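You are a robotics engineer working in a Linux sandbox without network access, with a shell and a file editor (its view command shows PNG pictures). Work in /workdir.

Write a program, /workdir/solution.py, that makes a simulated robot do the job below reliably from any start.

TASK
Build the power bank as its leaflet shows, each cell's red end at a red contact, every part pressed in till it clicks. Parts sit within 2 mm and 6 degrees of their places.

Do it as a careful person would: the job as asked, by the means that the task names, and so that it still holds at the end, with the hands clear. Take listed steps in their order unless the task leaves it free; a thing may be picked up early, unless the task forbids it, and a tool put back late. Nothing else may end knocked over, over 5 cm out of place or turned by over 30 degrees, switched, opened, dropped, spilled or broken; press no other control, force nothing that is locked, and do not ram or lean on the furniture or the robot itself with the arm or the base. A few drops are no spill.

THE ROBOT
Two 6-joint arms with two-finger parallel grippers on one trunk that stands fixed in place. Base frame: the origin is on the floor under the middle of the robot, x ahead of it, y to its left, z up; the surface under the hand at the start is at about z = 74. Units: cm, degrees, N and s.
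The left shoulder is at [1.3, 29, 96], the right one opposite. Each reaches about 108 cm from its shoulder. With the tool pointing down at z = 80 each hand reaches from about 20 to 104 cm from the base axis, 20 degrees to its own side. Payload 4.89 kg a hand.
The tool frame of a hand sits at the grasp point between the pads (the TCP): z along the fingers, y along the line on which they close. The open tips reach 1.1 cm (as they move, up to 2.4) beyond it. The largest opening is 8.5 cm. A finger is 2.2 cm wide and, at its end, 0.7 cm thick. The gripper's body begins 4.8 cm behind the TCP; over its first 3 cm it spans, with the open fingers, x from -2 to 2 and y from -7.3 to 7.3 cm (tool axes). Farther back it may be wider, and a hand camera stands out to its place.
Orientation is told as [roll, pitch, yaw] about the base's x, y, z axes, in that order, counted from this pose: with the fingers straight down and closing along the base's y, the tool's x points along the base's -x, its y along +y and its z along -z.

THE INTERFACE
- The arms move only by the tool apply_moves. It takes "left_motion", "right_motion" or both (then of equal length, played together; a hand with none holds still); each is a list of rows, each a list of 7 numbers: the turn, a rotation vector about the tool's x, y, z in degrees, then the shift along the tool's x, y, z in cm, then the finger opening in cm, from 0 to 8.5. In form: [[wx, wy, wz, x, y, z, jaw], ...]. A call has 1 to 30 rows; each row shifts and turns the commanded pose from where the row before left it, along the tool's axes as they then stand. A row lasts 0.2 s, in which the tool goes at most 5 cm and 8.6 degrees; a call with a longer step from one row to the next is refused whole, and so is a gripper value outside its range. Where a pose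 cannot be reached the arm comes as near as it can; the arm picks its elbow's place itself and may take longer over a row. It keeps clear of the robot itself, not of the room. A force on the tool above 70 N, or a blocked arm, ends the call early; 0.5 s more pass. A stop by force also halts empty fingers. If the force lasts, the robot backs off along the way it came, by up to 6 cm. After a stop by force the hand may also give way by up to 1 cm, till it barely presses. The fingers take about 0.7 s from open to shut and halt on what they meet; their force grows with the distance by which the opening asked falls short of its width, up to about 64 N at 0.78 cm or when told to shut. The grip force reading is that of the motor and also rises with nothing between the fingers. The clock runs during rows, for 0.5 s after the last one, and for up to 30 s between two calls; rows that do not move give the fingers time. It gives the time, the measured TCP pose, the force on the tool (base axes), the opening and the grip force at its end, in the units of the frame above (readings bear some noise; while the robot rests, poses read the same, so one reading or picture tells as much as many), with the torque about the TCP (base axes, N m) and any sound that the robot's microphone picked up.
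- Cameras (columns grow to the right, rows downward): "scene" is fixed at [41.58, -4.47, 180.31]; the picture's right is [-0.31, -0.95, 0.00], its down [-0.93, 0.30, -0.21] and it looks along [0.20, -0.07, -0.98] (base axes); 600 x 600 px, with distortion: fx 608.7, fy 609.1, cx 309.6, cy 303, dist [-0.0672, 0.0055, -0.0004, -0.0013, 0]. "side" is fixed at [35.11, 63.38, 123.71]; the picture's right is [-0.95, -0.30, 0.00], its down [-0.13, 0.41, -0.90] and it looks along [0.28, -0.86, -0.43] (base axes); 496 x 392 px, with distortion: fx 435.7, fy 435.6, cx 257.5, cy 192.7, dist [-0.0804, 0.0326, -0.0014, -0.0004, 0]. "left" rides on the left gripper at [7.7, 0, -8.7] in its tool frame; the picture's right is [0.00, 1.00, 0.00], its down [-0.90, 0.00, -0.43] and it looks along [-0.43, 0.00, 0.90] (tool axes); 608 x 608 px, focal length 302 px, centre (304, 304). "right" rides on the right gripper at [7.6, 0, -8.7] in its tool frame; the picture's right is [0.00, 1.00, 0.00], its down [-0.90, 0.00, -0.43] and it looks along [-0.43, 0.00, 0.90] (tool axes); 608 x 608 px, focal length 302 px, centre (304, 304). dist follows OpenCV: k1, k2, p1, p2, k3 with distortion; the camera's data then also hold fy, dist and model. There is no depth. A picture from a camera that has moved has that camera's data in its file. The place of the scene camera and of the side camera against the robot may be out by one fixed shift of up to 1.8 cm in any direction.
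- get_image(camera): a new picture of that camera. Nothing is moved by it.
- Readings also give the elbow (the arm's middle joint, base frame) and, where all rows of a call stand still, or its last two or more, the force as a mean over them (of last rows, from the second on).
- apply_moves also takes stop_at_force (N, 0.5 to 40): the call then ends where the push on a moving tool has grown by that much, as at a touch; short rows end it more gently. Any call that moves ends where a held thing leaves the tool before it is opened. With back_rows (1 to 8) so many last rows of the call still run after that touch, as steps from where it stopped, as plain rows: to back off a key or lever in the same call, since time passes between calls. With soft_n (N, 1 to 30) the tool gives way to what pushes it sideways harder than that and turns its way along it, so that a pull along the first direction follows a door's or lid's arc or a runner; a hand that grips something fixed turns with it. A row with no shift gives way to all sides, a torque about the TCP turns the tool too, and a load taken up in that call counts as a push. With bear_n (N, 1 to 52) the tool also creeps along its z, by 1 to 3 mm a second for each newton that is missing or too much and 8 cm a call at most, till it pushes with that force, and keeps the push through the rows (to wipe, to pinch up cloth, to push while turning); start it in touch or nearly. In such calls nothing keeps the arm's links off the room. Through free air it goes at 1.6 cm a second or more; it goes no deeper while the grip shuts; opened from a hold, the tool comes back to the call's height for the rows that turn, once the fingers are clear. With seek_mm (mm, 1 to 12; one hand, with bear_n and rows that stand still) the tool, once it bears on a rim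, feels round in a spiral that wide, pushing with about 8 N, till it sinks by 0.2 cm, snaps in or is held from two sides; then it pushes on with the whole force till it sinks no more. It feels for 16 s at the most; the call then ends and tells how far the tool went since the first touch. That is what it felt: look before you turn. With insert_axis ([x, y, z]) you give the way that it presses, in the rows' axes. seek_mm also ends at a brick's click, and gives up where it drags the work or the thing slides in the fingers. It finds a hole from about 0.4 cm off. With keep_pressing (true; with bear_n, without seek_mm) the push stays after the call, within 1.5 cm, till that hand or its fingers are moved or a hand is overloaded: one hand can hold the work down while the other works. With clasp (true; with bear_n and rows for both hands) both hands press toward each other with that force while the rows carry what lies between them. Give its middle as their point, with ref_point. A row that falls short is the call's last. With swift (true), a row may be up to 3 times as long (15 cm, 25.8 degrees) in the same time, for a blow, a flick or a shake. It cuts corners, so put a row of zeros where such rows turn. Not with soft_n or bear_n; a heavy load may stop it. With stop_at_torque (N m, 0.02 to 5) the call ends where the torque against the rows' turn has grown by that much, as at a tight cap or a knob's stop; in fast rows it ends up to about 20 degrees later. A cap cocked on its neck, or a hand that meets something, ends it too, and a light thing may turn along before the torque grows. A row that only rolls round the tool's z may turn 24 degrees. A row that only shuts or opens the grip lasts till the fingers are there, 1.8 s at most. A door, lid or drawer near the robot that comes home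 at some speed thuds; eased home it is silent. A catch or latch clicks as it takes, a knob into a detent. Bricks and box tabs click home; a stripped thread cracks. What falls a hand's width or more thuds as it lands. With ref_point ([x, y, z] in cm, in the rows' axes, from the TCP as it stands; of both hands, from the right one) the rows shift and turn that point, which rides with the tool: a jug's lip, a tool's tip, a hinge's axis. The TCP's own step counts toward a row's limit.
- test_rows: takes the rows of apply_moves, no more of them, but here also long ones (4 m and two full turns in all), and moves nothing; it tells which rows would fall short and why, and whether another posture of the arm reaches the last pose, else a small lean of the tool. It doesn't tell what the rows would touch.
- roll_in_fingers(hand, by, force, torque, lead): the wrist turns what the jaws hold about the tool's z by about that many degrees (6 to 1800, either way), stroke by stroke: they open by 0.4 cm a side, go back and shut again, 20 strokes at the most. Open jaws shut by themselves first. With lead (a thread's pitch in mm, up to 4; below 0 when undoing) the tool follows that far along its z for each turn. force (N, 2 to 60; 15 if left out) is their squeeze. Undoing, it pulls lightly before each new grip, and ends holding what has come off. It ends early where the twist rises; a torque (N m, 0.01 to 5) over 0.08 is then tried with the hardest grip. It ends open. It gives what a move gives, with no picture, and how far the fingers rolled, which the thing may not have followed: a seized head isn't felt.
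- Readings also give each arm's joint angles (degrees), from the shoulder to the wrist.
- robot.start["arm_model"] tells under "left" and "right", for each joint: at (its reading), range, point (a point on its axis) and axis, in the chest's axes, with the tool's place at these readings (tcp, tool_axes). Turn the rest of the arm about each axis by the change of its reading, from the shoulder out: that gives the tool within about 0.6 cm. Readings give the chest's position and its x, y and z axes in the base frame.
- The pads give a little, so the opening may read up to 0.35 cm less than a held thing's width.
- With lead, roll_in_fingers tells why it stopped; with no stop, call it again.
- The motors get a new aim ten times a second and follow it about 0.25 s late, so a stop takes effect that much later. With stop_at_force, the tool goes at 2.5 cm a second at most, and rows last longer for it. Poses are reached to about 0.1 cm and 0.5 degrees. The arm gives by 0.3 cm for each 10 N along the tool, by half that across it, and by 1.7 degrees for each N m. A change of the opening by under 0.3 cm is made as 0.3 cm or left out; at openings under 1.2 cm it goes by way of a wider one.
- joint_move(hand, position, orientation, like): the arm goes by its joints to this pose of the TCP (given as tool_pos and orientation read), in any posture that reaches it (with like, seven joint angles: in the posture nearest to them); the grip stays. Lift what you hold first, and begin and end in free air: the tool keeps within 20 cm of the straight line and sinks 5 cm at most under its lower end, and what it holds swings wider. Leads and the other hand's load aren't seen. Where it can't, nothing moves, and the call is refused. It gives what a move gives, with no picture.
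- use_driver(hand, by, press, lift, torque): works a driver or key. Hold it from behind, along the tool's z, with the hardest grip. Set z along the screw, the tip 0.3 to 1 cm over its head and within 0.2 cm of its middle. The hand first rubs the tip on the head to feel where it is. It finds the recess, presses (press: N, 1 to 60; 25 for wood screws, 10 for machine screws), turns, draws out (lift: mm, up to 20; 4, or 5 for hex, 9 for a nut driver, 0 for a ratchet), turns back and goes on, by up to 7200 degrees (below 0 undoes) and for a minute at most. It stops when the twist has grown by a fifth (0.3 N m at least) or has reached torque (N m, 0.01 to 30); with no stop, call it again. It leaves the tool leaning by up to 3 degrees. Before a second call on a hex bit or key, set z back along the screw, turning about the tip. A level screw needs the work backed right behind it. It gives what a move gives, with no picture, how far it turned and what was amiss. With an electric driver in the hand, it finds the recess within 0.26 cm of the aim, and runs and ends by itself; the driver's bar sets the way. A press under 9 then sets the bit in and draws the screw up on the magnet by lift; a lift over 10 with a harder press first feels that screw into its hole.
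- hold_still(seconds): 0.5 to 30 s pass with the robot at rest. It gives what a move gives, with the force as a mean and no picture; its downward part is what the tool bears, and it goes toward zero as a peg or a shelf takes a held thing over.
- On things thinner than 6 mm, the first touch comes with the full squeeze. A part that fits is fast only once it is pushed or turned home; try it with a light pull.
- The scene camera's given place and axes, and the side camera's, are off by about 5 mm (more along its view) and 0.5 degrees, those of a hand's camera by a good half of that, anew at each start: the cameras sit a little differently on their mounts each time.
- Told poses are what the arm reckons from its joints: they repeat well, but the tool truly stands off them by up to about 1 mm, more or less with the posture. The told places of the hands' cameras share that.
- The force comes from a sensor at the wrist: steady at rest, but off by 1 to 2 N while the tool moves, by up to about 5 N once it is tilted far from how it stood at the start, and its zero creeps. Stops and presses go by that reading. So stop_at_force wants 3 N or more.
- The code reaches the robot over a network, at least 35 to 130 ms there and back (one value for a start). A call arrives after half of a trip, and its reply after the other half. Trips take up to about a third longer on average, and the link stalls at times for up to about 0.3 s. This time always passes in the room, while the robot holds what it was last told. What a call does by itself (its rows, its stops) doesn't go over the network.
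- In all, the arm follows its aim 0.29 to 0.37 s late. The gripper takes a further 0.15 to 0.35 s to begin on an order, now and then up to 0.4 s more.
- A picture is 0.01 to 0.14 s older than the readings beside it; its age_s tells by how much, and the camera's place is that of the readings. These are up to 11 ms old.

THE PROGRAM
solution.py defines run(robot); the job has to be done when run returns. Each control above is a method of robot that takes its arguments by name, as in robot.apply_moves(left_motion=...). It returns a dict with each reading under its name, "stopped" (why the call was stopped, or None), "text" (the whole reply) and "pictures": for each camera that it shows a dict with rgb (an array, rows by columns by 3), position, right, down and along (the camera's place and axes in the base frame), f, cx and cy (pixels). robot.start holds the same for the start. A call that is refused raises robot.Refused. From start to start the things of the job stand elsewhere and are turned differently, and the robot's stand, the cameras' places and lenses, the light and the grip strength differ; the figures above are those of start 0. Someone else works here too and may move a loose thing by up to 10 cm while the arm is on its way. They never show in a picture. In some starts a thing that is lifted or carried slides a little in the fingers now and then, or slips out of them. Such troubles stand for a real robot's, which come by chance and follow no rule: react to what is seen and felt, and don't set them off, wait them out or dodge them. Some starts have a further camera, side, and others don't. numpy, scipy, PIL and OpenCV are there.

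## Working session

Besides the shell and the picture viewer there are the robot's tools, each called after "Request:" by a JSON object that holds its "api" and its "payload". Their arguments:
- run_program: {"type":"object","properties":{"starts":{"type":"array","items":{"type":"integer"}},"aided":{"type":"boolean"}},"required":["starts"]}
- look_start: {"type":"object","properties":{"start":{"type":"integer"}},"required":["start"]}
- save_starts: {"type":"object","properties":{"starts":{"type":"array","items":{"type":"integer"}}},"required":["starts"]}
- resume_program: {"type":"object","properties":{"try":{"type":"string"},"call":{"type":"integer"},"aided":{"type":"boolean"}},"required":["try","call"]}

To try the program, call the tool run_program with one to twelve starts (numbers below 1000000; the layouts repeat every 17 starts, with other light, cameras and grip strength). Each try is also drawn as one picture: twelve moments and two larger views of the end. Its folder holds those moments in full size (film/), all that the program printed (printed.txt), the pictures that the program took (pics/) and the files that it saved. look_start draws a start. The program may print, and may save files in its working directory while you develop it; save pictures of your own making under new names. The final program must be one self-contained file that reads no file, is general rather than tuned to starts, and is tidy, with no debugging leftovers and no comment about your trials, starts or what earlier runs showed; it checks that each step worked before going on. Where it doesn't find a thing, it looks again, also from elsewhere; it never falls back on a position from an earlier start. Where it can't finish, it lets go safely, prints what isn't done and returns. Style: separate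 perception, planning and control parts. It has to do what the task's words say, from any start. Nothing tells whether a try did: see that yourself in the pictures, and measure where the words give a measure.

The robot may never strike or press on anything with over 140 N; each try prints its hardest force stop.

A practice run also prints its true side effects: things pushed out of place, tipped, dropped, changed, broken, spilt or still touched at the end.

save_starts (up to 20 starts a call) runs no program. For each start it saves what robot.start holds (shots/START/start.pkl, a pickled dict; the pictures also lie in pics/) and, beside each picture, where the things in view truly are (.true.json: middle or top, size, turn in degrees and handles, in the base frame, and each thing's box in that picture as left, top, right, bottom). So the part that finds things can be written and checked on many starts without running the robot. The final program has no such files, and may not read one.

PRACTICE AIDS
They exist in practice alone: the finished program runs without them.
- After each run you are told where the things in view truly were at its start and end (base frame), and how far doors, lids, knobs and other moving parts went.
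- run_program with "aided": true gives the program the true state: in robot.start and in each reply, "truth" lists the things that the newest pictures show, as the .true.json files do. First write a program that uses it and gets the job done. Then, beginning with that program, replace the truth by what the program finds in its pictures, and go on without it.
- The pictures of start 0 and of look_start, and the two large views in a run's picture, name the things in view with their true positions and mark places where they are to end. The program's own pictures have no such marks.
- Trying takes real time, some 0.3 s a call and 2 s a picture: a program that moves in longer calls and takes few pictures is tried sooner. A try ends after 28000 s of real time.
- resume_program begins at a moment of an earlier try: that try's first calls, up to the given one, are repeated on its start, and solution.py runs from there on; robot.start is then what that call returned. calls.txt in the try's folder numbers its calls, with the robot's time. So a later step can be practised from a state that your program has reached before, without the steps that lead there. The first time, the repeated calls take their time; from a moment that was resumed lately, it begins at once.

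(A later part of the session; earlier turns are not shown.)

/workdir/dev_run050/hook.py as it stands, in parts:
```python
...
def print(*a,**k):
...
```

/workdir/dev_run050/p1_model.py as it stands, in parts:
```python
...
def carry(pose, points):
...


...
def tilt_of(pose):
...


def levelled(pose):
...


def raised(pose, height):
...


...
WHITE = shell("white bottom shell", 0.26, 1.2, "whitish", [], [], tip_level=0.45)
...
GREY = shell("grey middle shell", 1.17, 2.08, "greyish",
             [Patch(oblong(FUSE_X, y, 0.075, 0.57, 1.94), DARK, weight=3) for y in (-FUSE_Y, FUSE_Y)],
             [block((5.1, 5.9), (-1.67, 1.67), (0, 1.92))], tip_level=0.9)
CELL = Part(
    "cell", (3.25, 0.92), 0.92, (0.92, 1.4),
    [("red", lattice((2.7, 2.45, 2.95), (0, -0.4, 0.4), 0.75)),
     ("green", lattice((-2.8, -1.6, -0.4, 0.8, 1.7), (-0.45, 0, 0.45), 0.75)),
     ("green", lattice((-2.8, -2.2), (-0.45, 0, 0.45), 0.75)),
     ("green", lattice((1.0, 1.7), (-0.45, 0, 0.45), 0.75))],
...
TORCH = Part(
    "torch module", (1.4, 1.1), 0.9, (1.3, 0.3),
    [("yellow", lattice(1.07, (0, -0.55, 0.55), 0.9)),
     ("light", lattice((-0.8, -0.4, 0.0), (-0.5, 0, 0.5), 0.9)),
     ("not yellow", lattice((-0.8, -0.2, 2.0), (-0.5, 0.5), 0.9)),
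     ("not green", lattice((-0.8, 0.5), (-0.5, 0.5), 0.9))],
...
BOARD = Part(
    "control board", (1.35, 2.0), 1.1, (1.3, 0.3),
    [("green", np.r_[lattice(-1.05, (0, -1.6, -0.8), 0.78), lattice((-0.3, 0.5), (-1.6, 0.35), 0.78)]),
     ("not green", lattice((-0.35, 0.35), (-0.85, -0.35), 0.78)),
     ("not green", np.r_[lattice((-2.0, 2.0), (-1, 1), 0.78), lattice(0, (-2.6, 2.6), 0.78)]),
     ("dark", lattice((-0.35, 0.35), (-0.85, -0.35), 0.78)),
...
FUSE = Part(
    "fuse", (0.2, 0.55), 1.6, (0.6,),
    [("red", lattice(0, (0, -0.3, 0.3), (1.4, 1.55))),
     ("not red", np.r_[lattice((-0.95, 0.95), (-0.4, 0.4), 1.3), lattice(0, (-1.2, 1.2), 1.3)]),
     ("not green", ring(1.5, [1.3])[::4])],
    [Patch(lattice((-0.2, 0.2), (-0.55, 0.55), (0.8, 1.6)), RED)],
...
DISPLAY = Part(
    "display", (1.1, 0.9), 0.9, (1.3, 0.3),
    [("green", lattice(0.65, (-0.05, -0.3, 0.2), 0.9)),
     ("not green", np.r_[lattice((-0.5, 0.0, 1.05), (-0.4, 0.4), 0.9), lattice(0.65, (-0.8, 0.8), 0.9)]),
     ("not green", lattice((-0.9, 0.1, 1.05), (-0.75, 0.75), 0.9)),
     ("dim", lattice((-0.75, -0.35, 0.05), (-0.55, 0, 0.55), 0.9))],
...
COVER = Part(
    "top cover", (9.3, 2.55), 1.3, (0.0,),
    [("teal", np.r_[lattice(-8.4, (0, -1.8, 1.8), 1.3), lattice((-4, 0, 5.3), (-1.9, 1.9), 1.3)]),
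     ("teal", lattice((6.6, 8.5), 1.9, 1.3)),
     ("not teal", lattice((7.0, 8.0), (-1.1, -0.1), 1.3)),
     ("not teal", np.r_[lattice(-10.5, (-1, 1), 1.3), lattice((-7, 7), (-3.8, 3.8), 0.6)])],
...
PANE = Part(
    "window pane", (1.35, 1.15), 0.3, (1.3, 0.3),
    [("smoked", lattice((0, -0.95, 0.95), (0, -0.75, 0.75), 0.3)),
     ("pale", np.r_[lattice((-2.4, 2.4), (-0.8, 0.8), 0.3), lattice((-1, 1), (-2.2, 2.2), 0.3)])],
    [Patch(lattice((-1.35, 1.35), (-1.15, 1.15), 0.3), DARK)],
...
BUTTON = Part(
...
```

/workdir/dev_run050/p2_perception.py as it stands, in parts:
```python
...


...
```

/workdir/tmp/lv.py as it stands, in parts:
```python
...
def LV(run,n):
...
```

```bash
cd /workdir/tmp; cat st.py | head; cat > ih4.py <<'EOF'
from lv import *
from multiprocessing import Pool
NM={'white bottom shell':'white bottom','grey middle shell':'grey middle','cell':'lithium','torch module':'torch','control board':'control','fuse':'fuse','display':'charge','top cover':'top cover','window pane':'pane','power button':'button'}
P={p.name:p for p in (WHITE,GREY,CELL,TORCH,BOARD,FUSE,DISPLAY,COVER,PANE,BUTTON)}
SLID=np.array([0.5,0.1,0.4,0.5,10,1])
def job(j):
    run,n,name,_=j;part=P[name]
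    try: v=LV(run,n)
    except Exception: return None
    if v.m.get('grip') is None or not v.truth: return None
    prior=v.hand@v.m['grip'];out=[]
    c=[t for t in v.truth if NM[name] in t['name']]
    if not c: return None
    for spread,drop in ((HELD,0),(SLID,0),(SLID,0.4)):
        pose,(s,)=follow(part,raised(prior,-drop),[v],spread,shift=0.6,turn=0)
        mid=carry(pose,(0,0,(part.top+part.bottom)/2 if 'shell' not in name else 1.19))
        t=min(c,key=lambda t:np.linalg.norm(t['centre']-mid));e=(mid-t['centre'])@levelled(pose)[:3,:3]
        out.append((s,e,tilt_of(pose),t['tilt']))
    return j,out
jobs=pickle.load(open('ihjobs.pkl','rb'))
with Pool(2) as p: R=[r for r in p.map(job,jobs,20) if r]
pickle.dump(R,open('ihres.pkl','wb'))
EOF
time OMP_NUM_THREADS=1 OPENBLAS_NUM_THREADS=1 python3 ih4.py; cat > ih5.py <<'EOF'
import pickle,numpy as np
np.set_printoptions(precision=2,suppress=True,linewidth=170)
R=pickle.load(open('ihres.pkl','rb'))
for name in sorted({r[0][2] for r in R}):
    V=[r for r in R if r[0][2]==name];gain=np.array([max(o[1][0],o[2][0])-o[0][0] for _,o in V])
    print(name,len(V),'gain pct',np.percentile(gain,[5,50,95,99]))
    for (j,o),g in zip(V,gain):
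        if g>0.05 or abs(o[0][2]-o[0][3])>4 and o[0][3]<60: print('   ',j[0],j[1],'true tilt',o[0][3],' | '.join(f'{s:.2f} {e} t{t:.0f}' for s,e,t,_ in o))
EOF
python3 ih5.py
```

```text
import pickle,numpy as np
exec(''.join(open(f'/workdir/dev/{n}.py').read() for n in ('p1_model','p2_perception','p3_planning','p4_control')))
PARTS={s.part.name:s.part for s in LEAFLET};PARTS[WHITE.name]=WHITE
def SC(st):
    sc=Scene();r=sc.room;sh=r.bare.shape;r.__dict__.update(st['room']);r.bare=np.unpackbits(r.bare)[:sh[0]*sh[1]].reshape(sh)>0
    sc.loose={PARTS[n]:v for n,v in st['loose'].items()};sc.bank=st['bank'];sc.done=LEAFLET[:st['done']] if isinstance(st['done'],int) else [LEAFLET[k] for k in st['done']]
    start={'chest position':[0,0,0],'arm_model':{s:{'point':[x[4]]} for s,x in zip(('right','left'),st['arms'])}}
    return sc,{s:Reach(start,s,r) for s in ('right','left')},st
def ST(run,k): return SC(pickle.load(open(f'/workdir/runs/{run}/state{k}.pkl','rb')))
def f(T): return f'({T[0,3]:.2f},{T[1,3]:.2f},{T[2,3]:.2f}) y{yaw_of(T):.1f} p{pitch_of(T):.1f} r{roll_of(T):.1f}'
cell 680 gain pct [-0.    0.    0.01  0.03]
    025_start18 359 true tilt 5 0.61 [1.66 5.44 2.26] t1 | 0.62 [1.61 5.45 2.34] t0 | 0.62 [1.66 5.44 2.25] t1
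    025_start19 288 true tilt 11 0.67 [1.64 5.39 3.74] t1 | 0.67 [1.62 5.39 3.77] t1 | 0.67 [1.67 5.39 3.69] t1
    025_start19 407 true tilt 40 0.61 [-0.03  0.07  0.02] t1 | 0.61 [-0.05  0.07  0.06] t0 | 0.61 [-0.02  0.07 -0.  ] t1
    025_start20 166 true tilt 6 0.59 [1.68 5.32 2.77] t1 | 0.59 [1.62 5.32 2.86] t0 | 0.59 [1.66 5.32 2.8 ] t1
    025_start20 313 true tilt 27 0.64 [-0.   -0.   -0.06] t0 | 0.64 [-0.05 -0.01  0.03] t2 | 0.64 [-0.01 -0.   -0.05] t1
    025_start21 70 true tilt 11 0.56 [-0.02 -0.02  0.06] t0 | 0.56 [-0.05 -0.02  0.09] t0 | 0.57 [-0.   -0.02  0.02] t1
    025_start21 435 true tilt 13 0.64 [-0.03 -0.05 -0.01] t1 | 0.65 [-0.08 -0.05  0.08] t0 | 0.64 [-0.04 -0.05  0.  ] t1
    025_start21 437 true tilt 12 0.63 [-0.06 -0.04  0.  ] t0 | 0.64 [-0.09 -0.04  0.06] t0 | 0.63 [-0.05 -0.04 -0.01] t0
    025_start21 439 true tilt 12 0.63 [-0.07 -0.03  0.01] t0 | 0.63 [-0.1  -0.03  0.07] t1 | 0.63 [-0.06 -0.03 -0.01] t0
    025_start21 441 true tilt 12 0.59 [-0.06 -0.04  0.01] t0 | 0.59 [-0.09 -0.04  0.07] t1 | 0.59 [-0.05 -0.04 -0.01] t0
    025_start21 443 true tilt 12 0.64 [-0.07 -0.04 -0.  ] t0 | 0.64 [-0.08 -0.04  0.02] t0 | 0.64 [-0.04 -0.04 -0.05] t0
    025_start21 475 true tilt 11 0.63 [-0.08 -0.1   0.05] t0 | 0.63 [-0.1  -0.1   0.09] t0 | 0.63 [-0.06 -0.1   0.02] t1
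    025_start22 203 true tilt 12 0.65 [-0.11  0.06  0.02] t0 | 0.65 [-0.12  0.06  0.03] t0 | 0.65 [-0.09  0.06 -0.03] t1
    025_start24 72 true tilt 11 0.60 [-0.13  0.03  0.08] t0 | 0.60 [-0.13  0.03  0.08] t0 | 0.60 [-0.09  0.03  0.  ] t1
    030_start25 136 true tilt 12 0.63 [ 0.03  0.06 -0.04] t0 | 0.62 [-0.03  0.06  0.05] t1 | 0.63 [ 0.01  0.06 -0.01] t0
    030_start25 186 true tilt 55 0.58 [-0.04  0.05  0.01] t2 | 0.58 [-0.1   0.05  0.08] t1 | 0.59 [-0.03  0.05  0.01] t2
    030_start26 310 true tilt 8 0.63 [1.6  5.4  3.74] t0 | 0.64 [1.58 5.4  3.78] t0 | 0.63 [1.61 5.4  3.71] t1
    030_start26 338 true tilt 8 0.63 [1.6  5.43 4.36] t0 | 0.63 [1.58 5.43 4.4 ] t0 | 0.63 [1.61 5.43 4.34] t1
    030_start26 395 true tilt 4 0.48 [ 0.06 -0.04 -0.13] t1 | 0.57 [-0.13 -0.04 -0.  ] t3 | 0.49 [ 0.42 -0.05 -0.38] t4
    030_start27 175 true tilt 32 0.63 [ 0.07 -0.05  0.02] t0 | 0.63 [ 0.06 -0.05  0.01] t0 | 0.63 [ 0.04 -0.05 -0.02] t0
    030_start27 235 true tilt 11 0.65 [-0.05 -0.06  0.01] t0 | 0.65 [-0.07 -0.06  0.04] t0 | 0.65 [-0.03 -0.06 -0.02] t0
    030_start28 127 true tilt 11 0.63 [-0.03 -0.02  0.06] t0 | 0.62 [-0.02 -0.02  0.07] t0 | 0.63 [-0.05 -0.02  0.03] t0
    030_start28 267 true tilt 5 0.63 [1.48 5.33 3.77] t0 | 0.63 [1.44 5.33 3.82] t0 | 0.63 [1.48 5.33 3.76] t0
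    030_start28 356 true tilt 170 0.54 [ 0.03 -0.08  0.05] t1 | 0.65 [-0.17 -0.07  0.15] t4 | 0.56 [ 0.1  -0.08 -0.07] t3
    030_start29 158 true tilt 27 0.63 [-0.01  0.01  0.09] t0 | 0.62 [-0.05  0.01  0.15] t0 | 0.63 [-0.    0.01  0.07] t1
    030_start29 301 true tilt 6 0.66 [1.66 5.35 4.34] t1 | 0.62 [1.62 5.35 4.4 ] t0 | 0.66 [1.67 5.35 4.33] t1
    030_start29 329 true tilt 6 0.62 [1.52 5.33 4.38] t1 | 0.63 [1.49 5.34 4.43] t0 | 0.62 [1.54 5.33 4.35] t1
    030_start30 162 true tilt 27 0.62 [0.03 0.05 0.04] t0 | 0.62 [-0.01  0.05  0.09] t0 | 0.61 [0.03 0.05 0.03] t1
    030_start30 310 true tilt 23 0.61 [-0.06 -0.06 -0.03] t1 | 0.62 [-0.11 -0.06  0.04] t0 | 0.61 [-0.05 -0.06 -0.05] t1
    030_start30 419 true tilt 57 0.65 [-0.1   0.01  0.05] t0 | 0.65 [-0.12  0.01  0.08] t0 | 0.66 [-0.08  0.01  0.02] t1
    030_start31 186 true tilt 33 0.59 [-0.03  0.01  0.1 ] t0 | 0.59 [-0.04  0.01  0.12] t0 | 0.59 [-0.    0.01  0.06] t0
    030_start31 406 true tilt 13 0.61 [ 0.17 -0.01 -0.32] t2 | 0.63 [ 0.01 -0.02 -0.03] t6 | 0.63 [ 0.06 -0.02 -0.11] t6
    030_start31 469 true tilt 12 0.64 [-0.04 -0.04 -0.01] t0 | 0.64 [-0.07 -0.04  0.03] t0 | 0.63 [-0.03 -0.04 -0.04] t1
    030_start31 497 true tilt 12 0.61 [-0.11 -0.02  0.02] t0 | 0.61 [-0.12 -0.02  0.04] t0 | 0.61 [-0.08 -0.02 -0.02] t1
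    030_start32 131 true tilt 11 0.57 [-0.06 -0.12  0.09] t1 | 0.58 [-0.08 -0.12  0.11] t1 | 0.53 [ 0.04 -0.12 -0.02] t1
    031_start33 392 true tilt 21 0.60 [1.67 5.37 2.31] t0 | 0.60 [1.67 5.37 2.31] t0 | 0.61 [1.71 5.37 2.25] t0
    031_start33 471 true tilt 27 0.63 [-0.12 -0.02  0.06] t0 | 0.62 [-0.14 -0.02  0.11] t0 | 0.63 [-0.11 -0.02  0.04] t0
    031_start35 122 true tilt 11 0.61 [-0.03 -0.01  0.  ] t0 | 0.61 [-0.04 -0.01  0.01] t0 | 0.61 [ 0.   -0.01 -0.05] t0
    031_start35 201 true tilt 6 0.60 [-0.1   0.04 -0.04] t0 | 0.60 [-0.13  0.04  0.02] t0 | 0.60 [-0.08  0.04 -0.06] t0
    031_start35 363 true tilt 6 0.63 [-0.07  0.05 -0.05] t0 | 0.63 [-0.1   0.05 -0.01] t0 | 0.63 [-0.06  0.05 -0.07] t1
    031_start36 329 true tilt 42 0.58 [-0.08 -0.02  0.03] t0 | 0.60 [-0.03 -0.01 -0.07] t1 | 0.59 [ 0.02 -0.01 -0.15] t2
    031_start36 346 true tilt 42 0.59 [-0.13 -0.04  0.01] t0 | 0.60 [-0.11 -0.04 -0.03] t1 | 0.61 [-0.06 -0.04 -0.12] t1
    031_start36 363 true tilt 42 0.61 [-0.08 -0.06 -0.03] t0 | 0.61 [-0.06 -0.06 -0.07] t0 | 0.61 [-0.01 -0.06 -0.16] t1
    031_start36 380 true tilt 42 0.58 [-0.01 -0.04 -0.07] t0 | 0.58 [-0.02 -0.04 -0.05] t0 | 0.59 [ 0.03 -0.04 -0.15] t1
    031_start36 397 true tilt 42 0.58 [-0.14  0.02  0.02] t0 | 0.59 [-0.11  0.03 -0.03] t1 | 0.59 [-0.07  0.03 -0.11] t2
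    031_start36 414 true tilt 42 0.59 [-0.11 -0.05 -0.02] t1 | 0.59 [-0.11 -0.05 -0.02] t1 | 0.59 [-0.02 -0.04 -0.13] t1
    033_start38 68 true tilt 11 0.63 [-0.11 -0.    0.07] t0 | 0.63 [-0.13 -0.    0.1 ] t0 | 0.63 [-0.09 -0.    0.04] t1
    033_start38 320 true tilt 13 0.61 [-0.08  0.05  0.17] t1 | 0.61 [-0.09  0.05  0.18] t1 | 0.60 [-0.04  0.05  0.11] t0
    033_start38 349 true tilt 31 0.61 [0.05 0.08 0.11] t0 | 0.61 [0.06 0.08 0.12] t0 | 0.61 [0.04 0.08 0.09] t0
    033_start41 72 true tilt 11 0.66 [-0.08 -0.02  0.1 ] t0 | 0.65 [-0.1  -0.02  0.13] t0 | 0.66 [-0.06 -0.02  0.06] t1
    035_start39 169 true tilt 11 0.60 [-0.03 -0.    0.02] t0 | 0.60 [-0.04 -0.    0.04] t0 | 0.60 [-0.   -0.   -0.03] t1
    035_start43 419 true tilt 34 0.61 [-0.04 -0.04  0.04] t0 | 0.61 [-0.02 -0.04  0.07] t0 | 0.60 [-0.05 -0.04  0.02] t0
    035_start44 118 true tilt 5 0.64 [-0.06 -0.02  0.07] t0 | 0.64 [-0.09 -0.02  0.1 ] t0 | 0.64 [-0.05 -0.01  0.05] t1
    035_start44 175 true tilt 11 0.69 [-0.    0.03  0.04] t0 | 0.69 [-0.03  0.03  0.08] t0 | 0.69 [0.01 0.03 0.02] t0
    035_start45 135 true tilt 11 0.62 [ 0.02 -0.06 -0.01] t0 | 0.62 [ 0.03 -0.06  0.  ] t0 | 0.62 [-0.   -0.06 -0.04] t0
    035_start46 133 true tilt 26 0.60 [-0.09  0.05  0.04] t1 | 0.60 [-0.11  0.05  0.06] t0 | 0.60 [-0.07  0.05  0.  ] t1
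    035_start47 156 true tilt 55 0.66 [-0.02  0.02  0.09] t1 | 0.66 [-0.05  0.02  0.14] t0 | 0.66 [-0.02  0.02  0.09] t1
    035_start48 393 true tilt 11 0.65 [-0.08  0.09  0.04] t0 | 0.66 [-0.1   0.09  0.08] t0 | 0.66 [-0.06  0.09  0.01] t1
    037_start110 140 true tilt 12 0.59 [-0.   -0.01  0.07] t0 | 0.59 [-0.05 -0.01  0.14] t1 | 0.59 [-0.01 -0.01  0.08] t0
    037_start112 132 true tilt 11 0.65 [-0.07 -0.06  0.07] t0 | 0.64 [-0.1  -0.06  0.12] t0 | 0.65 [-0.05 -0.06  0.04] t1
    037_start113 136 true tilt 11 0.62 [0.02 0.04 0.2 ] t0 | 0.62 [-0.    0.04  0.16] t0 | 0.62 [-0.03  0.04  0.12] t0
    037_start113 294 true tilt 12 0.68 [ 1.6  -5.22  3.77] t0 | 0.68 [ 1.6  -5.22  3.77] t0 | 0.68 [ 1.65 -5.22  3.69] t1
    037_start114 134 true tilt 27 0.62 [0.01 0.04 0.09] t1 | 0.62 [-0.02  0.04  0.13] t0 | 0.62 [0.02 0.04 0.06] t1
    037_start116 343 true tilt 14 0.57 [ 0.12  0.   -0.22] t2 | 0.61 [-0.05  0.01  0.05] t6 | 0.61 [-0.01  0.01 -0.01] t5
    037_start116 410 true tilt 11 0.68 [-0.06 -0.   -0.01] t0 | 0.68 [-0.11 -0.    0.07] t0 | 0.68 [-0.07 -0.    0.01] t0
    037_start116 441 true tilt 12 0.64 [-0.11 -0.04 -0.02] t0 | 0.64 [-0.14 -0.04  0.04] t1 | 0.64 [-0.11 -0.04 -0.02] t0
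    037_start116 534 true tilt 12 0.63 [-0.06 -0.09  0.02] t0 | 0.63 [-0.09 -0.09 -0.01] t0 | 0.62 [-0.11 -0.09 -0.05] t0
    037_start117 132 true tilt 12 0.61 [-0.09 -0.01  0.08] t1 | 0.62 [-0.11 -0.01  0.11] t1 | 0.62 [-0.07 -0.01  0.04] t2
    037_start118 316 true tilt 9 0.61 [1.62 5.4  2.32] t1 | 0.62 [1.6  5.4  2.35] t0 | 0.61 [1.63 5.4  2.29] t1
    037_start118 379 true tilt 29 0.60 [-0.06 -0.04  0.01] t1 | 0.59 [-0.1  -0.03  0.08] t0 | 0.59 [-0.07 -0.04  0.03] t1
    037_start121 209 true tilt 14 0.63 [-0.08 -0.01  0.  ] t0 | 0.62 [-0.11 -0.01  0.05] t0 | 0.62 [-0.08 -0.01 -0.01] t1
    037_start121 329 true tilt 9 0.62 [1.62 5.41 3.77] t0 | 0.62 [1.58 5.4  3.82] t0 | 0.62 [1.62 5.41 3.76] t0
    037_start121 363 true tilt 7 0.65 [ 1.51 -5.49  3.75] t2 | 0.66 [ 1.48 -5.49  3.76] t3 | 0.55 [ 1.71 -5.49  3.57] t2
    037_start121 392 true tilt 9 0.66 [1.52 5.35 4.3 ] t0 | 0.66 [1.49 5.35 4.36] t1 | 0.66 [1.53 5.35 4.29] t0
    038_start123 117 true tilt 15 0.62 [-0.05  0.03 -0.01] t1 | 0.62 [-0.09  0.03  0.04] t0 | 0.62 [-0.04  0.03 -0.04] t1
    038_start123 175 true tilt 5 0.60 [1.53 5.35 2.67] t0 | 0.60 [1.5  5.35 2.73] t0 | 0.60 [1.54 5.35 2.65] t1
    038_start123 254 true tilt 5 0.62 [1.57 5.4  2.66] t0 | 0.62 [1.56 5.4  2.67] t0 | 0.62 [1.6  5.4  2.61] t0
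    038_start124 75 true tilt 6 0.57 [-0.03  0.11  0.02] t1 | 0.57 [-0.06  0.11  0.06] t1 | 0.57 [-0.01  0.11 -0.02] t1
    038_start124 164 true tilt 11 0.61 [-0.06  0.11  0.05] t1 | 0.60 [-0.11  0.11  0.11] t1 | 0.61 [-0.06  0.11  0.03] t1
    038_start125 317 true tilt 9 0.67 [1.6  5.41 2.23] t0 | 0.66 [1.56 5.41 2.3 ] t1 | 0.67 [1.6  5.41 2.23] t0
    038_start126 75 true tilt 11 0.62 [-0.01  0.08  0.08] t0 | 0.62 [-0.02  0.08  0.1 ] t0 | 0.62 [0.01 0.08 0.04] t1
    038_start126 104 true tilt 169 0.54 [0.15 0.09 0.  ] t1 | 0.66 [-0.02  0.1   0.06] t4 | 0.52 [ 0.32  0.09 -0.16] t1
    038_start127 379 true tilt 9 0.62 [1.61 5.29 3.72] t0 | 0.62 [1.6  5.29 3.73] t0 | 0.62 [1.64 5.29 3.67] t1
    038_start127 475 true tilt 34 0.60 [-0.05  0.02  0.03] t0 | 0.61 [-0.09  0.02  0.09] t0 | 0.60 [-0.05  0.02  0.02] t1
    038_start128 438 true tilt 11 0.59 [-0.06 -0.02  0.06] t1 | 0.60 [-0.11 -0.02  0.15] t0 | 0.59 [-0.08 -0.02  0.09] t0
    038_start128 468 true tilt 11 0.64 [-0.04  0.01  0.07] t0 | 0.64 [-0.07  0.02  0.14] t0 | 0.64 [-0.04  0.01  0.09] t0
    038_start129 207 true tilt 24 0.62 [-0.03 -0.07  0.08] t0 | 0.61 [-0.06 -0.07  0.13] t0 | 0.61 [-0.03 -0.07  0.07] t0
    038_start129 402 true tilt 5 0.70 [2.65 5.35 4.43] t0 | 0.70 [2.67 5.35 4.46] t1 | 0.70 [2.64 5.35 4.41] t1
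    041_start130 193 true tilt 12 0.63 [-0.01 -0.11  0.08] t0 | 0.64 [ 0.01 -0.11  0.11] t0 | 0.63 [-0.01 -0.11  0.07] t0
    041_start131 138 true tilt 26 0.61 [-0.05  0.02 -0.04] t0 | 0.60 [-0.07  0.02  0.  ] t0 | 0.61 [-0.04  0.02 -0.06] t1
    041_start133 295 true tilt 6 0.63 [1.61 5.43 4.4 ] t0 | 0.65 [1.45 5.43 4.67] t3 | 0.64 [1.49 5.43 4.61] t3
    041_start133 358 true tilt 6 0.65 [1.48 5.49 4.35] t0 | 0.65 [1.45 5.49 4.39] t0 | 0.65 [1.49 5.49 4.33] t0
    041_start133 388 true tilt 11 0.58 [-0.03 -0.01 -0.03] t0 | 0.58 [-0.05 -0.01  0.01] t0 | 0.58 [-0.01 -0.01 -0.07] t0
    041_start134 99 true tilt 34 0.64 [-0.11  0.01  0.01] t0 | 0.64 [-0.12  0.01  0.03] t0 | 0.64 [-0.09  0.01 -0.04] t1
    041_start134 157 true tilt 10 0.64 [-0.04  0.01 -0.03] t0 | 0.64 [-0.07  0.01  0.01] t0 | 0.64 [-0.03  0.01 -0.06] t1
    041_start135 347 true tilt 33 0.67 [-0.08  0.1   0.05] t0 | 0.66 [-0.1   0.1   0.08] t0 | 0.67 [-0.07  0.1   0.03] t1
    041_start136 107 true tilt 11 0.65 [-0.1   0.02 -0.03] t0 | 0.65 [-0.09  0.01 -0.04] t0 | 0.66 [-0.05  0.01 -0.11] t1
    043_start138 322 true tilt 6 0.63 [-0.12 -0.04  0.02] t0 | 0.63 [-0.13 -0.04  0.04] t1 | 0.63 [-0.1  -0.05 -0.01] t0
    043_start139 255 true tilt 49 0.62 [-0.08  0.06  0.07] t1 | 0.62 [-0.1   0.05  0.09] t1 | 0.62 [-0.06  0.06  0.03] t1
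    043_start140 72 true tilt 12 0.57 [-0.03  0.02  0.  ] t0 | 0.57 [-0.05  0.02  0.02] t0 | 0.57 [-0.    0.02 -0.06] t1
    043_start140 165 true tilt 6 0.59 [ 1.58 -5.4   2.7 ] t0 | 0.59 [ 1.56 -5.4   2.74] t1 | 0.59 [ 1.6  -5.4   2.66] t0
    043_start140 303 true tilt 6 0.64 [-0.05  0.04 -0.01] t1 | 0.63 [-0.08  0.04  0.03] t0 | 0.63 [-0.04  0.04 -0.03] t1
    043_start140 337 true tilt 11 0.61 [-0.11  0.05  0.06] t2 | 0.60 [-0.15  0.05  0.09] t3 | 0.53 [ 0.09  0.05 -0.09] t2
    043_start140 424 true tilt 13 0.57 [-0.04 -0.07  0.07] t1 | 0.57 [-0.09 -0.07  0.14] t1 | 0.57 [-0.04 -0.07  0.07] t1
    043_start140 426 true tilt 12 0.57 [-0.04 -0.04  0.09] t0 | 0.57 [-0.07 -0.04  0.12] t0 | 0.57 [-0.02 -0.04  0.05] t0
    043_start140 428 true tilt 12 0.57 [-0.03 -0.05  0.09] t0 | 0.57 [-0.03 -0.05  0.1 ] t0 | 0.57 [ 0.01 -0.05  0.03] t0
    043_start141 163 true tilt 12 0.70 [-0.02 -0.03  0.06] t1 | 0.70 [-0.04 -0.03  0.09] t0 | 0.71 [-0.   -0.03  0.02] t1
    043_start143 75 true tilt 11 0.65 [0.02 0.04 0.11] t0 | 0.65 [-0.    0.04  0.14] t0 | 0.65 [0.05 0.04 0.06] t1
    043_start144 98 true tilt 6 0.60 [-0.11 -0.07  0.04] t0 | 0.60 [-0.1  -0.07  0.03] t0 | 0.60 [-0.07 -0.07 -0.03] t1
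    043_start144 126 true tilt 6 0.60 [-0.03 -0.03 -0.04] t1 | 0.60 [-0.07 -0.02  0.03] t0 | 0.60 [-0.04 -0.02 -0.03] t1
    043_start144 154 true tilt 11 0.60 [-0.    0.01 -0.03] t0 | 0.60 [-0.05  0.01  0.06] t1 | 0.60 [-0.02  0.01  0.01] t1
    043_start144 371 true tilt 6 0.65 [-0.06  0.02  0.05] t0 | 0.62 [-0.08  0.02  0.08] t0 | 0.65 [-0.04  0.02  0.02] t0
    043_start146 187 true tilt 11 0.64 [-0.16  0.02  0.1 ] t1 | 0.64 [-0.2   0.02  0.16] t0 | 0.64 [-0.16  0.02  0.1 ] t1
    043_start146 361 true tilt 5 0.61 [2.78 5.21 4.4 ] t0 | 0.61 [2.78 5.21 4.4 ] t0 | 0.60 [2.76 5.21 4.36] t0
    043_start146 412 true tilt 12 0.60 [ 1.63 -5.47  2.25] t0 | 0.60 [ 1.62 -5.47  2.28] t0 | 0.61 [ 1.65 -5.47  2.22] t1
    043_start147 136 true tilt 11 0.61 [-0.05  0.03 -0.  ] t0 | 0.61 [-0.03  0.03  0.04] t0 | 0.61 [-0.07  0.03 -0.02] t0
    043_start148 157 true tilt 26 0.55 [-0.02 -0.06  0.08] t0 | 0.54 [-0.06 -0.06  0.15] t0 | 0.54 [-0.01 -0.06  0.06] t1
    043_start148 278 true tilt 10 0.63 [1.39 5.39 3.79] t0 | 0.63 [1.36 5.39 3.83] t0 | 0.63 [1.41 5.39 3.76] t1
< truncated lines 130-140 >
...  0.13] t1 | 0.59 [-0.07 -0.01  0.14] t1 | 0.59 [-0.03 -0.01  0.09] t1
    049_start151 448 true tilt 6 0.64 [0.09 0.03 0.06] t0 | 0.64 [0.04 0.03 0.13] t0 | 0.64 [0.08 0.03 0.07] t1
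    049_start152 347 true tilt 12 0.60 [1.62 5.42 2.26] t0 | 0.60 [1.59 5.42 2.3 ] t0 | 0.60 [1.63 5.42 2.25] t1
    049_start152 381 true tilt 27 0.61 [-0.07 -0.03  0.07] t0 | 0.61 [-0.07 -0.03  0.09] t0 | 0.61 [-0.04 -0.03  0.03] t0
    049_start153 152 true tilt 34 0.63 [-0.12 -0.02  0.07] t0 | 0.63 [-0.13 -0.02  0.07] t0 | 0.61 [-0.07 -0.02 -0.02] t1
    049_start153 419 true tilt 59 0.60 [-0.09  0.03  0.08] t0 | 0.60 [-0.11  0.03  0.12] t0 | 0.60 [-0.06  0.03  0.04] t1
    049_start153 497 true tilt 34 0.58 [-0.05  0.06 -0.01] t0 | 0.58 [-0.09  0.06  0.05] t1 | 0.57 [-0.03  0.06 -0.04] t0
    049_start154 124 true tilt 32 0.58 [-0.03 -0.02  0.05] t0 | 0.58 [-0.04 -0.02  0.06] t0 | 0.59 [ 0.01 -0.03 -0.03] t1
    049_start154 341 true tilt 9 0.59 [1.63 5.29 3.72] t0 | 0.59 [1.61 5.29 3.76] t1 | 0.59 [1.65 5.29 3.69] t0
    049_start154 418 true tilt 28 0.62 [ 0.01 -0.05 -0.05] t0 | 0.62 [-0.02 -0.04  0.01] t0 | 0.62 [ 0.02 -0.05 -0.06] t1
    049_start154 450 true tilt 27 0.58 [1.61 5.24 2.19] t1 | 0.57 [1.6  5.24 2.2 ] t1 | 0.59 [1.65 5.23 2.11] t2
    049_start155 360 true tilt 9 0.62 [1.58 5.27 3.75] t0 | 0.62 [1.56 5.27 3.8 ] t0 | 0.62 [1.59 5.27 3.74] t0
    049_start155 413 true tilt 9 0.62 [1.59 5.39 4.39] t1 | 0.62 [1.55 5.39 4.45] t0 | 0.63 [1.58 5.39 4.4 ] t1
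    051_start202 203 true tilt 22 0.60 [-0.02  0.01  0.01] t0 | 0.61 [-0.06  0.01  0.09] t0 | 0.61 [-0.02  0.01  0.02] t0
    051_start202 231 true tilt 6 0.60 [-0.01  0.01 -0.02] t1 | 0.64 [-0.08  0.02  0.1 ] t0 | 0.61 [-0.03  0.01  0.01] t1
    051_start207 134 true tilt 12 0.58 [1.52 5.37 2.64] t1 | 0.58 [1.48 5.37 2.69] t1 | 0.58 [1.53 5.37 2.6 ] t2
    051_start207 171 true tilt 11 0.55 [1.58 5.44 2.69] t0 | 0.55 [1.55 5.44 2.74] t0 | 0.55 [1.59 5.44 2.66] t1
control board 76 gain pct [-0.    0.01  0.01  0.02]
display 112 gain pct [-0.    0.    0.    0.01]
    033_start42 853 true tilt 13 0.61 [-0.05 -0.1   0.03] t0 | 0.71 [ 0.17 -0.1  -0.25] t4 | 0.73 [ 0.3  -0.1  -0.43] t4
fuse 304 gain pct [-0.    0.01  0.09  0.12]
    025_start17 423 true tilt 0 0.81 [-0.01  0.08  0.02] t0 | 0.86 [ 0.03  0.09 -0.07] t4 | 0.87 [ 0.15  0.12 -0.27] t5
    025_start18 419 true tilt 5 0.77 [-0.03 -0.    0.15] t0 | 0.83 [-0.05  0.03  0.16] t4 | 0.86 [ 0.11  0.03 -0.13] t6
    025_start18 447 true tilt 0 0.82 [-0.01 -0.01 -0.07] t0 | 0.84 [ 0.03 -0.01 -0.16] t3 | 0.88 [ 0.19  0.   -0.44] t5
    025_start18 450 true tilt 0 0.78 [-0.03 -0.04 -0.01] t0 | 0.83 [ 0.01 -0.04 -0.11] t3 | 0.86 [ 0.17 -0.03 -0.38] t5
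    025_start20 475 true tilt 0 0.77 [-0.   -0.1  -0.04] t0 | 0.81 [ 0.03 -0.1  -0.11] t2 | 0.85 [ 0.19 -0.08 -0.39] t4
    025_start21 534 true tilt 1 0.80 [ 0.04 -0.01 -0.1 ] t0 | 0.82 [ 0.07 -0.   -0.16] t3 | 0.86 [ 0.23 -0.02 -0.43] t4
    025_start23 400 true tilt 0 0.73 [-0.02  0.02  0.04] t0 | 0.87 [ 0.01 -0.04 -0.03] t2 | 0.85 [ 0.22  0.   -0.37] t5
    025_start23 427 true tilt 0 0.80 [-0.    0.04  0.01] t0 | 0.81 [ 0.02  0.04 -0.05] t2 | 0.87 [ 0.18  0.07 -0.33] t4
    025_start24 387 true tilt 6 0.86 [-0.01 -0.14 -0.08] t0 | 0.85 [-0.01 -0.14 -0.09] t2 | 0.82 [ 0.21 -0.09 -0.47] t5
    025_start24 390 true tilt 6 0.80 [ 0.03 -0.06 -0.11] t0 | 0.82 [ 0.08 -0.04 -0.22] t3 | 0.84 [ 0.26 -0.07 -0.51] t5
    025_start24 417 true tilt 0 0.83 [ 0.   -0.03 -0.03] t0 | 0.84 [ 0.04 -0.03 -0.12] t3 | 0.90 [ 0.19 -0.06 -0.37] t4
    025_start24 420 true tilt 0 0.83 [-0.01  0.05  0.  ] t0 | 0.84 [ 0.02  0.05 -0.09] t3 | 0.89 [ 0.17  0.02 -0.33] t4
    030_start30 539 true tilt 0 0.79 [-0.15  0.01  0.09] t0 | 0.80 [-0.1   0.02  0.  ] t1 | 0.86 [ 0.08  0.03 -0.31] t3
    030_start30 542 true tilt 1 0.78 [-0.15 -0.    0.17] t0 | 0.79 [-0.13  0.    0.12] t2 | 0.84 [ 0.05  0.01 -0.19] t4
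    030_start30 563 true tilt 5 0.86 [-0.   -0.01 -0.05] t0 | 0.82 [ 0.04 -0.04 -0.15] t3 | 0.84 [ 0.17 -0.02 -0.38] t4
    030_start30 566 true tilt 5 0.85 [ 0.02 -0.03 -0.04] t0 | 0.84 [-0.   -0.03 -0.03] t2 | 0.85 [ 0.17 -0.03 -0.35] t4
    030_start31 632 true tilt 1 0.76 [ 0.01  0.05 -0.03] t0 | 0.79 [ 0.05  0.05 -0.11] t2 | 0.81 [ 0.22  0.06 -0.39] t4
    030_start31 635 true tilt 1 0.74 [ 0.01  0.03 -0.06] t0 | 0.77 [ 0.03  0.03 -0.11] t3 | 0.79 [ 0.2   0.04 -0.39] t4
    030_start32 451 true tilt 1 0.73 [ 0.02 -0.07 -0.07] t0 | 0.80 [ 0.06 -0.05 -0.17] t5 | 0.82 [ 0.24 -0.06 -0.44] t6
    030_start32 573 true tilt 0 0.75 [-0.01 -0.13 -0.08] t0 | 0.76 [ 0.02 -0.12 -0.16] t3 | 0.80 [ 0.19 -0.11 -0.46] t5
    033_start40 547 true tilt 1 0.72 [ 0.05 -0.02  0.12] t0 | 0.75 [ 0.1  -0.02  0.02] t3 | 0.80 [ 0.27 -0.02 -0.29] t5
    033_start41 551 true tilt 1 0.83 [-0.07 -0.01 -0.07] t0 | 0.83 [-0.02 -0.01 -0.17] t3 | 0.88 [ 0.14 -0.   -0.44] t4
    033_start41 626 true tilt 0 0.77 [-0.   -0.01  0.03] t0 | 0.82 [ 0.07 -0.   -0.11] t3 | 0.85 [ 0.24  0.   -0.39] t5
    033_start41 629 true tilt 0 0.73 [-0.01 -0.04 -0.  ] t0 | 0.80 [ 0.06 -0.02 -0.13] t2 | 0.84 [ 0.18  0.01 -0.34] t3
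    033_start41 750 true tilt 0 0.79 [ 0.02 -0.01  0.01] t0 | 0.84 [ 0.03  0.02 -0.02] t0 | 0.86 [ 0.23  0.01 -0.35] t3
    035_start44 420 true tilt 0 0.81 [-0.06 -0.01  0.05] t0 | 0.90 [-0.04  0.02 -0.01] t2 | 0.90 [ 0.12  0.02 -0.29] t3
    035_start45 420 true tilt 4 0.73 [ 0.05 -0.01 -0.1 ] t0 | 0.78 [ 0.08  0.   -0.18] t4 | 0.85 [ 0.25  0.02 -0.47] t6
    035_start45 423 true tilt 4 0.72 [ 0.09 -0.01 -0.05] t0 | 0.76 [ 0.1  0.  -0.1] t3 | 0.84 [ 0.29  0.02 -0.41] t5
    035_start47 443 true tilt 5 0.75 [-0.01  0.03 -0.1 ] t0 | 0.81 [ 0.04  0.02 -0.21] t4 | 0.86 [ 0.19  0.01 -0.46] t5
    035_start47 446 true tilt 4 0.72 [ 0.02 -0.02 -0.1 ] t0 | 0.78 [ 0.06 -0.04 -0.21] t4 | 0.80 [ 0.2  -0.04 -0.45] t5
    035_start47 470 true tilt 0 0.80 [-0.07  0.05 -0.06] t0 | 0.85 [ 0.01  0.05 -0.22] t4 | 0.88 [ 0.16  0.05 -0.48] t5
    035_start48 489 true tilt 0 0.76 [ 0.13 -0.02 -0.21] t0 | 0.84 [ 0.19 -0.04 -0.35] t5 | 0.85 [ 0.34 -0.04 -0.59] t6
    037_start110 427 true tilt 0 0.83 [ 0.03 -0.1  -0.01] t0 | 0.85 [ 0.07 -0.1  -0.11] t4 | 0.88 [ 0.25 -0.1  -0.4 ] t7
    037_start110 458 true tilt 2 0.78 [-0.02 -0.02 -0.01] t0 | 0.81 [ 0.04 -0.02 -0.12] t3 | 0.84 [ 0.2  -0.02 -0.38] t5
    037_start115 421 true tilt 0 0.78 [-0.02 -0.01 -0.04] t0 | 0.80 [ 0.05 -0.01 -0.19] t3 | 0.85 [ 0.17  0.02 -0.4 ] t5
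    037_start115 424 true tilt 1 0.76 [-0.   -0.01 -0.09] t0 | 0.82 [ 0.05 -0.02 -0.21] t4 | 0.85 [ 0.23 -0.02 -0.5 ] t7
    037_start117 539 true tilt 1 0.75 [ 0.01 -0.03 -0.06] t0 | 0.77 [ 0.05 -0.04 -0.14] t2 | 0.84 [ 0.21 -0.05 -0.42] t3
    037_start117 542 true tilt 1 0.75 [ 0.09 -0.05  0.  ] t0 | 0.80 [ 0.13 -0.06 -0.09] t1 | 0.84 [ 0.3  -0.06 -0.37] t3
    037_start119 433 true tilt 0 0.83 [ 0.    0.02 -0.02] t0 | 0.86 [ 0.05  0.01 -0.12] t3 | 0.88 [ 0.2   0.03 -0.37] t6
    038_start122 506 true tilt 0 0.77 [-0.03 -0.02 -0.04] t0 | 0.78 [ 0.01 -0.02 -0.11] t2 | 0.83 [ 0.16  0.02 -0.37] t3
    038_start122 509 true tilt 0 0.73 [-0.01 -0.02 -0.02] t0 | 0.74 [ 0.02 -0.02 -0.06] t1 | 0.81 [ 0.18  0.02 -0.34] t3
    038_start125 512 true tilt 0 0.72 [ 0.06  0.03 -0.07] t0 | 0.75 [ 0.09  0.02 -0.16] t3 | 0.79 [ 0.27  0.03 -0.44] t4
    038_start125 515 true tilt 0 0.69 [ 0.05  0.04 -0.03] t0 | 0.71 [ 0.06  0.04 -0.07] t3 | 0.78 [ 0.25  0.03 -0.39] t6
    038_start125 608 true tilt 1 0.72 [ 0.   -0.03 -0.  ] t0 | 0.75 [ 0.05 -0.03 -0.1 ] t3 | 0.79 [ 0.22 -0.03 -0.38] t4
    038_start126 620 true tilt 0 0.82 [-0.08  0.01 -0.03] t0 | 0.85 [-0.04  0.01 -0.12] t3 | 0.88 [ 0.11 -0.02 -0.35] t4
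    038_start126 623 true tilt 0 0.80 [ 0.    0.02 -0.02] t0 | 0.81 [ 0.04  0.02 -0.11] t3 | 0.86 [ 0.22  0.02 -0.39] t4
    038_start126 649 true tilt 3 0.78 [-0.01  0.08 -0.04] t0 | 0.82 [ 0.04  0.07 -0.16] t4 | 0.88 [ 0.23  0.07 -0.46] t6
    038_start126 652 true tilt 3 0.77 [-0.03  0.03 -0.11] t0 | 0.79 [ 0.01  0.03 -0.22] t4 | 0.86 [ 0.2   0.03 -0.51] t6
    041_start132 492 true tilt 0 0.76 [-0.04 -0.01 -0.04] t0 | 0.82 [ 0.02  0.   -0.16] t4 | 0.85 [ 0.16  0.03 -0.41] t5
    041_start132 591 true tilt 1 0.76 [-0.01 -0.   -0.  ] t0 | 0.83 [-0.    0.04 -0.04] t2 | 0.83 [ 0.2   0.   -0.39] t5
    041_start132 594 true tilt 1 0.75 [ 0.08  0.01 -0.01] t0 | 0.79 [ 0.1   0.02 -0.09] t4 | 0.81 [ 0.29  0.02 -0.4 ] t6
    041_start132 935 true tilt 0 0.80 [ 0.05 -0.02 -0.17] t0 | 0.83 [ 0.09 -0.02 -0.27] t3 | 0.85 [ 0.23  0.01 -0.52] t5
    041_start132 938 true tilt 0 0.77 [ 0.03 -0.03 -0.12] t0 | 0.80 [ 0.07 -0.03 -0.23] t4 | 0.83 [ 0.25 -0.02 -0.52] t6
    041_start133 645 true tilt 1 0.80 [ 0.02  0.03 -0.08] t0 | 0.87 [ 0.01 -0.01 -0.1 ] t3 | 0.87 [ 0.19 -0.01 -0.41] t5
    041_start133 648 true tilt 1 0.78 [ 0.03 -0.01 -0.01] t0 | 0.83 [ 0.07 -0.   -0.11] t5 | 0.84 [ 0.23 -0.01 -0.39] t7
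    041_start136 607 true tilt 1 0.73 [-0.08  0.    0.02] t0 | 0.76 [-0.04 -0.   -0.08] t3 | 0.79 [ 0.12  0.   -0.36] t5
    041_start137 445 true tilt 5 0.79 [ 0.02  0.05 -0.1 ] t0 | 0.82 [ 0.06  0.05 -0.21] t4 | 0.84 [ 0.24  0.04 -0.49] t6
    041_start137 479 true tilt 180 0.67 [-0.15 -0.02 -0.53] t0 | 0.70 [-0.08 -0.02 -0.65] t1 | 0.77 [ 0.08 -0.02 -0.93] t3
    041_start137 482 true tilt 180 0.63 [-0.24  0.   -0.47] t0 | 0.64 [-0.21  0.   -0.53] t3 | 0.71 [-0.04  0.   -0.81] t4
    043_start142 434 true tilt 4 0.78 [0.03 0.06 0.01] t0 | 0.83 [ 0.07  0.08 -0.1 ] t4 | 0.85 [ 0.24  0.08 -0.38] t6
    043_start144 431 true tilt 0 0.78 [ 0.02 -0.03 -0.06] t0 | 0.81 [ 0.06 -0.02 -0.15] t3 | 0.85 [ 0.23 -0.03 -0.45] t5
    043_start144 434 true tilt 0 0.77 [-0.01  0.03  0.02] t1 | 0.80 [ 0.02  0.04 -0.07] t4 | 0.84 [ 0.21  0.03 -0.37] t6
    043_start145 414 true tilt 4 0.79 [-0.   -0.02 -0.03] t0 | 0.81 [ 0.04 -0.02 -0.13] t2 | 0.88 [ 0.22 -0.03 -0.44] t4
    043_start145 417 true tilt 4 0.73 [-0.04  0.03  0.01] t0 | 0.74 [-0.02  0.03 -0.05] t2 | 0.82 [ 0.15  0.02 -0.35] t3
    043_start145 439 true tilt 0 0.79 [ 0.03 -0.03 -0.02] t0 | 0.81 [ 0.08 -0.03 -0.13] t1 | 0.89 [ 0.24 -0.06 -0.4 ] t3
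    043_start145 442 true tilt 0 0.81 [ 0.02 -0.06  0.02] t0 | 0.83 [ 0.06 -0.06 -0.09] t2 | 0.88 [ 0.2  -0.09 -0.32] t3
    043_start146 527 true tilt 4 0.75 [-0.05 -0.07 -0.03] t0 | 0.79 [-0.02 -0.08 -0.1 ] t2 | 0.84 [ 0.16 -0.1  -0.42] t5
    043_start146 530 true tilt 4 0.72 [-0.04 -0.05 -0.05] t0 | 0.77 [-0.02 -0.06 -0.1 ] t3 | 0.83 [ 0.16 -0.07 -0.41] t5
    043_start147 733 true tilt 0 0.83 [-0.09 -0.11 -0.04] t0 | 0.84 [-0.05 -0.11 -0.14] t4 | 0.88 [ 0.1  -0.12 -0.41] t5
    043_start147 736 true tilt 0 0.81 [-0.04 -0.   -0.06] t0 | 0.86 [-0.06 -0.04 -0.05] t2 | 0.87 [ 0.12 -0.03 -0.39] t4
    049_start150 783 true tilt 0 0.68 [-0.08 -0.07  0.  ] t0 | 0.70 [-0.06 -0.07 -0.06] t3 | 0.82 [ 0.11 -0.04 -0.34] t5
    049_start151 569 true tilt 1 0.74 [0.01 0.01 0.02] t0 | 0.75 [ 0.05  0.02 -0.07] t3 | 0.83 [ 0.24 -0.   -0.39] t6
    049_start151 703 true tilt 1 0.80 [ 0.15 -0.03 -0.05] t0 | 0.86 [ 0.21 -0.01 -0.18] t5 | 0.87 [ 0.38 -0.01 -0.46] t7
    049_start151 706 true tilt 1 0.79 [ 0.18 -0.03 -0.06] t0 | 0.84 [ 0.22 -0.02 -0.18] t5 | 0.86 [ 0.4  -0.02 -0.47] t7
    049_start152 576 true tilt 0 0.77 [0.   0.07 0.06] t0 | 0.78 [ 0.05  0.07 -0.04] t2 | 0.83 [ 0.22  0.08 -0.32] t2
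    049_start152 607 true tilt 6 0.88 [ 0.03  0.07 -0.04] t0 | 0.88 [ 0.02  0.08 -0.06] t2 | 0.84 [ 0.19  0.08 -0.34] t3
    049_start152 610 true tilt 5 0.75 [ 0.01 -0.04 -0.06] t0 | 0.75 [-0.02 -0.04 -0.02] t1 | 0.76 [ 0.2  -0.01 -0.42] t5
    051_start202 475 true tilt 0 0.82 [ 0.06  0.07 -0.01] t0 | 0.87 [ 0.05  0.02 -0.01] t3 | 0.88 [ 0.23  0.04 -0.33] t6
    051_start202 504 true tilt 0 0.80 [ 0.02  0.1  -0.06] t0 | 0.86 [ 0.11  0.11 -0.23] t4 | 0.88 [ 0.27  0.1  -0.5 ] t6
    051_start202 507 true tilt 0 0.77 [ 0.08  0.11 -0.07] t0 | 0.81 [ 0.15  0.11 -0.22] t4 | 0.86 [ 0.31  0.12 -0.48] t6
grey middle shell 218 gain pct [-0.  0.  0.  0.]
    029_start21 412 true tilt 1 0.38 [-0.38 -0.02  0.59] t1 | 0.82 [ 0.02 -0.1  -0.04] t1 | 0.82 [ 0.03 -0.1  -0.05] t1
power button 80 gain pct [-0.    0.02  0.07  0.09]
    025_start18 564 true tilt 0 0.68 [ 0.06 -0.03  0.01] t0 | 0.71 [ 0.07 -0.03  0.01] t3 | 0.77 [ 0.21 -0.01 -0.19] t3
    025_start20 584 true tilt 1 0.68 [ 0.   -0.07 -0.02] t0 | 0.69 [ 0.01 -0.08 -0.02] t2 | 0.75 [ 0.18 -0.07 -0.28] t2
    033_start42 1320 true tilt 56 0.77 [-0.13 -0.18 -0.13] t0 | 0.77 [-0.07 -0.18 -0.22] t1 | 0.80 [ 0.11 -0.19 -0.47] t0
    035_start39 554 true tilt 6 0.70 [-0.    0.05 -0.03] t0 | 0.71 [ 0.03  0.05 -0.06] t1 | 0.73 [ 0.18  0.05 -0.27] t2
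    035_start46 712 true tilt 1 0.69 [-0.03  0.02  0.03] t0 | 0.71 [-0.02  0.02  0.02] t1 | 0.74 [ 0.14  0.02 -0.19] t1
    037_start114 559 true tilt 5 0.74 [ 0.08 -0.09 -0.15] t0 | 0.73 [ 0.06 -0.09 -0.1 ] t2 | 0.77 [ 0.22 -0.08 -0.34] t1
    037_start115 563 true tilt 0 0.66 [-0.04  0.04 -0.  ] t0 | 0.66 [-0.02  0.04 -0.03] t2 | 0.72 [ 0.14  0.03 -0.24] t2
    037_start117 668 true tilt 0 0.59 [ 0.05 -0.03  0.01] t0 | 0.61 [ 0.1  -0.03 -0.05] t1 | 0.68 [ 0.25 -0.03 -0.27] t2
    037_start117 683 true tilt 6 0.54 [ 0.1  -0.04 -0.09] t0 | 0.53 [ 0.07 -0.03 -0.03] t2 | 0.59 [ 0.24 -0.04 -0.31] t1
    037_start119 603 true tilt 1 0.67 [-0.07 -0.01  0.01] t0 | 0.68 [-0.03 -0.   -0.03] t2 | 0.78 [ 0.14  0.01 -0.27] t2
    038_start127 1249 true tilt 30 0.49 [0.01 0.03 0.01] t0 | 0.51 [-0.04  0.04  0.08] t2 | 0.44 [ 0.21  0.05 -0.24] t1
    043_start141 638 true tilt 0 0.72 [-0.02 -0.01  0.02] t0 | 0.73 [ 0.02 -0.01 -0.03] t2 | 0.80 [ 0.19 -0.   -0.26] t2
    043_start143 599 true tilt 0 0.66 [-0.05  0.04 -0.02] t0 | 0.66 [-0.05  0.03 -0.01] t1 | 0.72 [ 0.14  0.02 -0.3 ] t1
    043_start145 572 true tilt 2 0.67 [-0.04 -0.04  0.  ] t0 | 0.68 [-0.01 -0.05 -0.02] t3 | 0.73 [ 0.15 -0.05 -0.28] t2
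    049_start151 1158 true tilt 1 0.66 [0.03 0.04 0.04] t0 | 0.69 [ 0.11  0.04 -0.04] t2 | 0.72 [ 0.3   0.05 -0.2 ] t1
top cover 167 gain pct [-0.01 -0.    0.05  0.22]
    035_start46 552 true tilt 4 0.63 [-0.14 -0.13  0.41] t1 | 0.77 [-0.2  -0.02 -0.06] t4 | 0.78 [-0.2  -0.02 -0.08] t4
    035_start46 554 true tilt 4 0.65 [-0.18 -0.2   0.38] t1 | 0.79 [-0.24 -0.08 -0.07] t4 | 0.79 [-0.24 -0.08 -0.09] t5
    037_start116 687 true tilt 4 0.59 [-0.02  0.11  0.28] t1 | 0.81 [ 0.04  0.04 -0.01] t3 | 0.81 [ 0.05  0.04 -0.02] t3
    037_start116 689 true tilt 4 0.59 [-0.12  0.06  0.24] t1 | 0.82 [-0.06 -0.   -0.04] t3 | 0.82 [-0.04 -0.   -0.05] t3
    037_start118 536 true tilt 1 0.51 [ 0.05 -0.24  0.45] t1 | 0.58 [-0.02 -0.15  0.09] t1 | 0.78 [-0.04 -0.11 -0.06] t0
    038_start127 1032 true tilt 2 0.74 [-0.11 -0.04 -0.02] t2 | 0.82 [ 0.02 -0.04 -0.12] t2 | 0.82 [ 0.03 -0.04 -0.13] t2
    038_start128 875 true tilt 0 0.61 [-0.   -0.05  0.15] t1 | 0.82 [-0.   -0.05 -0.05] t0 | 0.82 [-0.   -0.05 -0.06] t0
    049_start154 757 true tilt 0 0.58 [-0.13 -0.08 -0.15] t0 | 0.60 [-0.12 -0.08 -0.25] t0 | 0.64 [-0.21 -0.08 -0.28] t1
torch module 78 gain pct [-0.  0.  0.  0.]
real	1m20.026s
user	2m30.234s
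sys	0m5.686s
```

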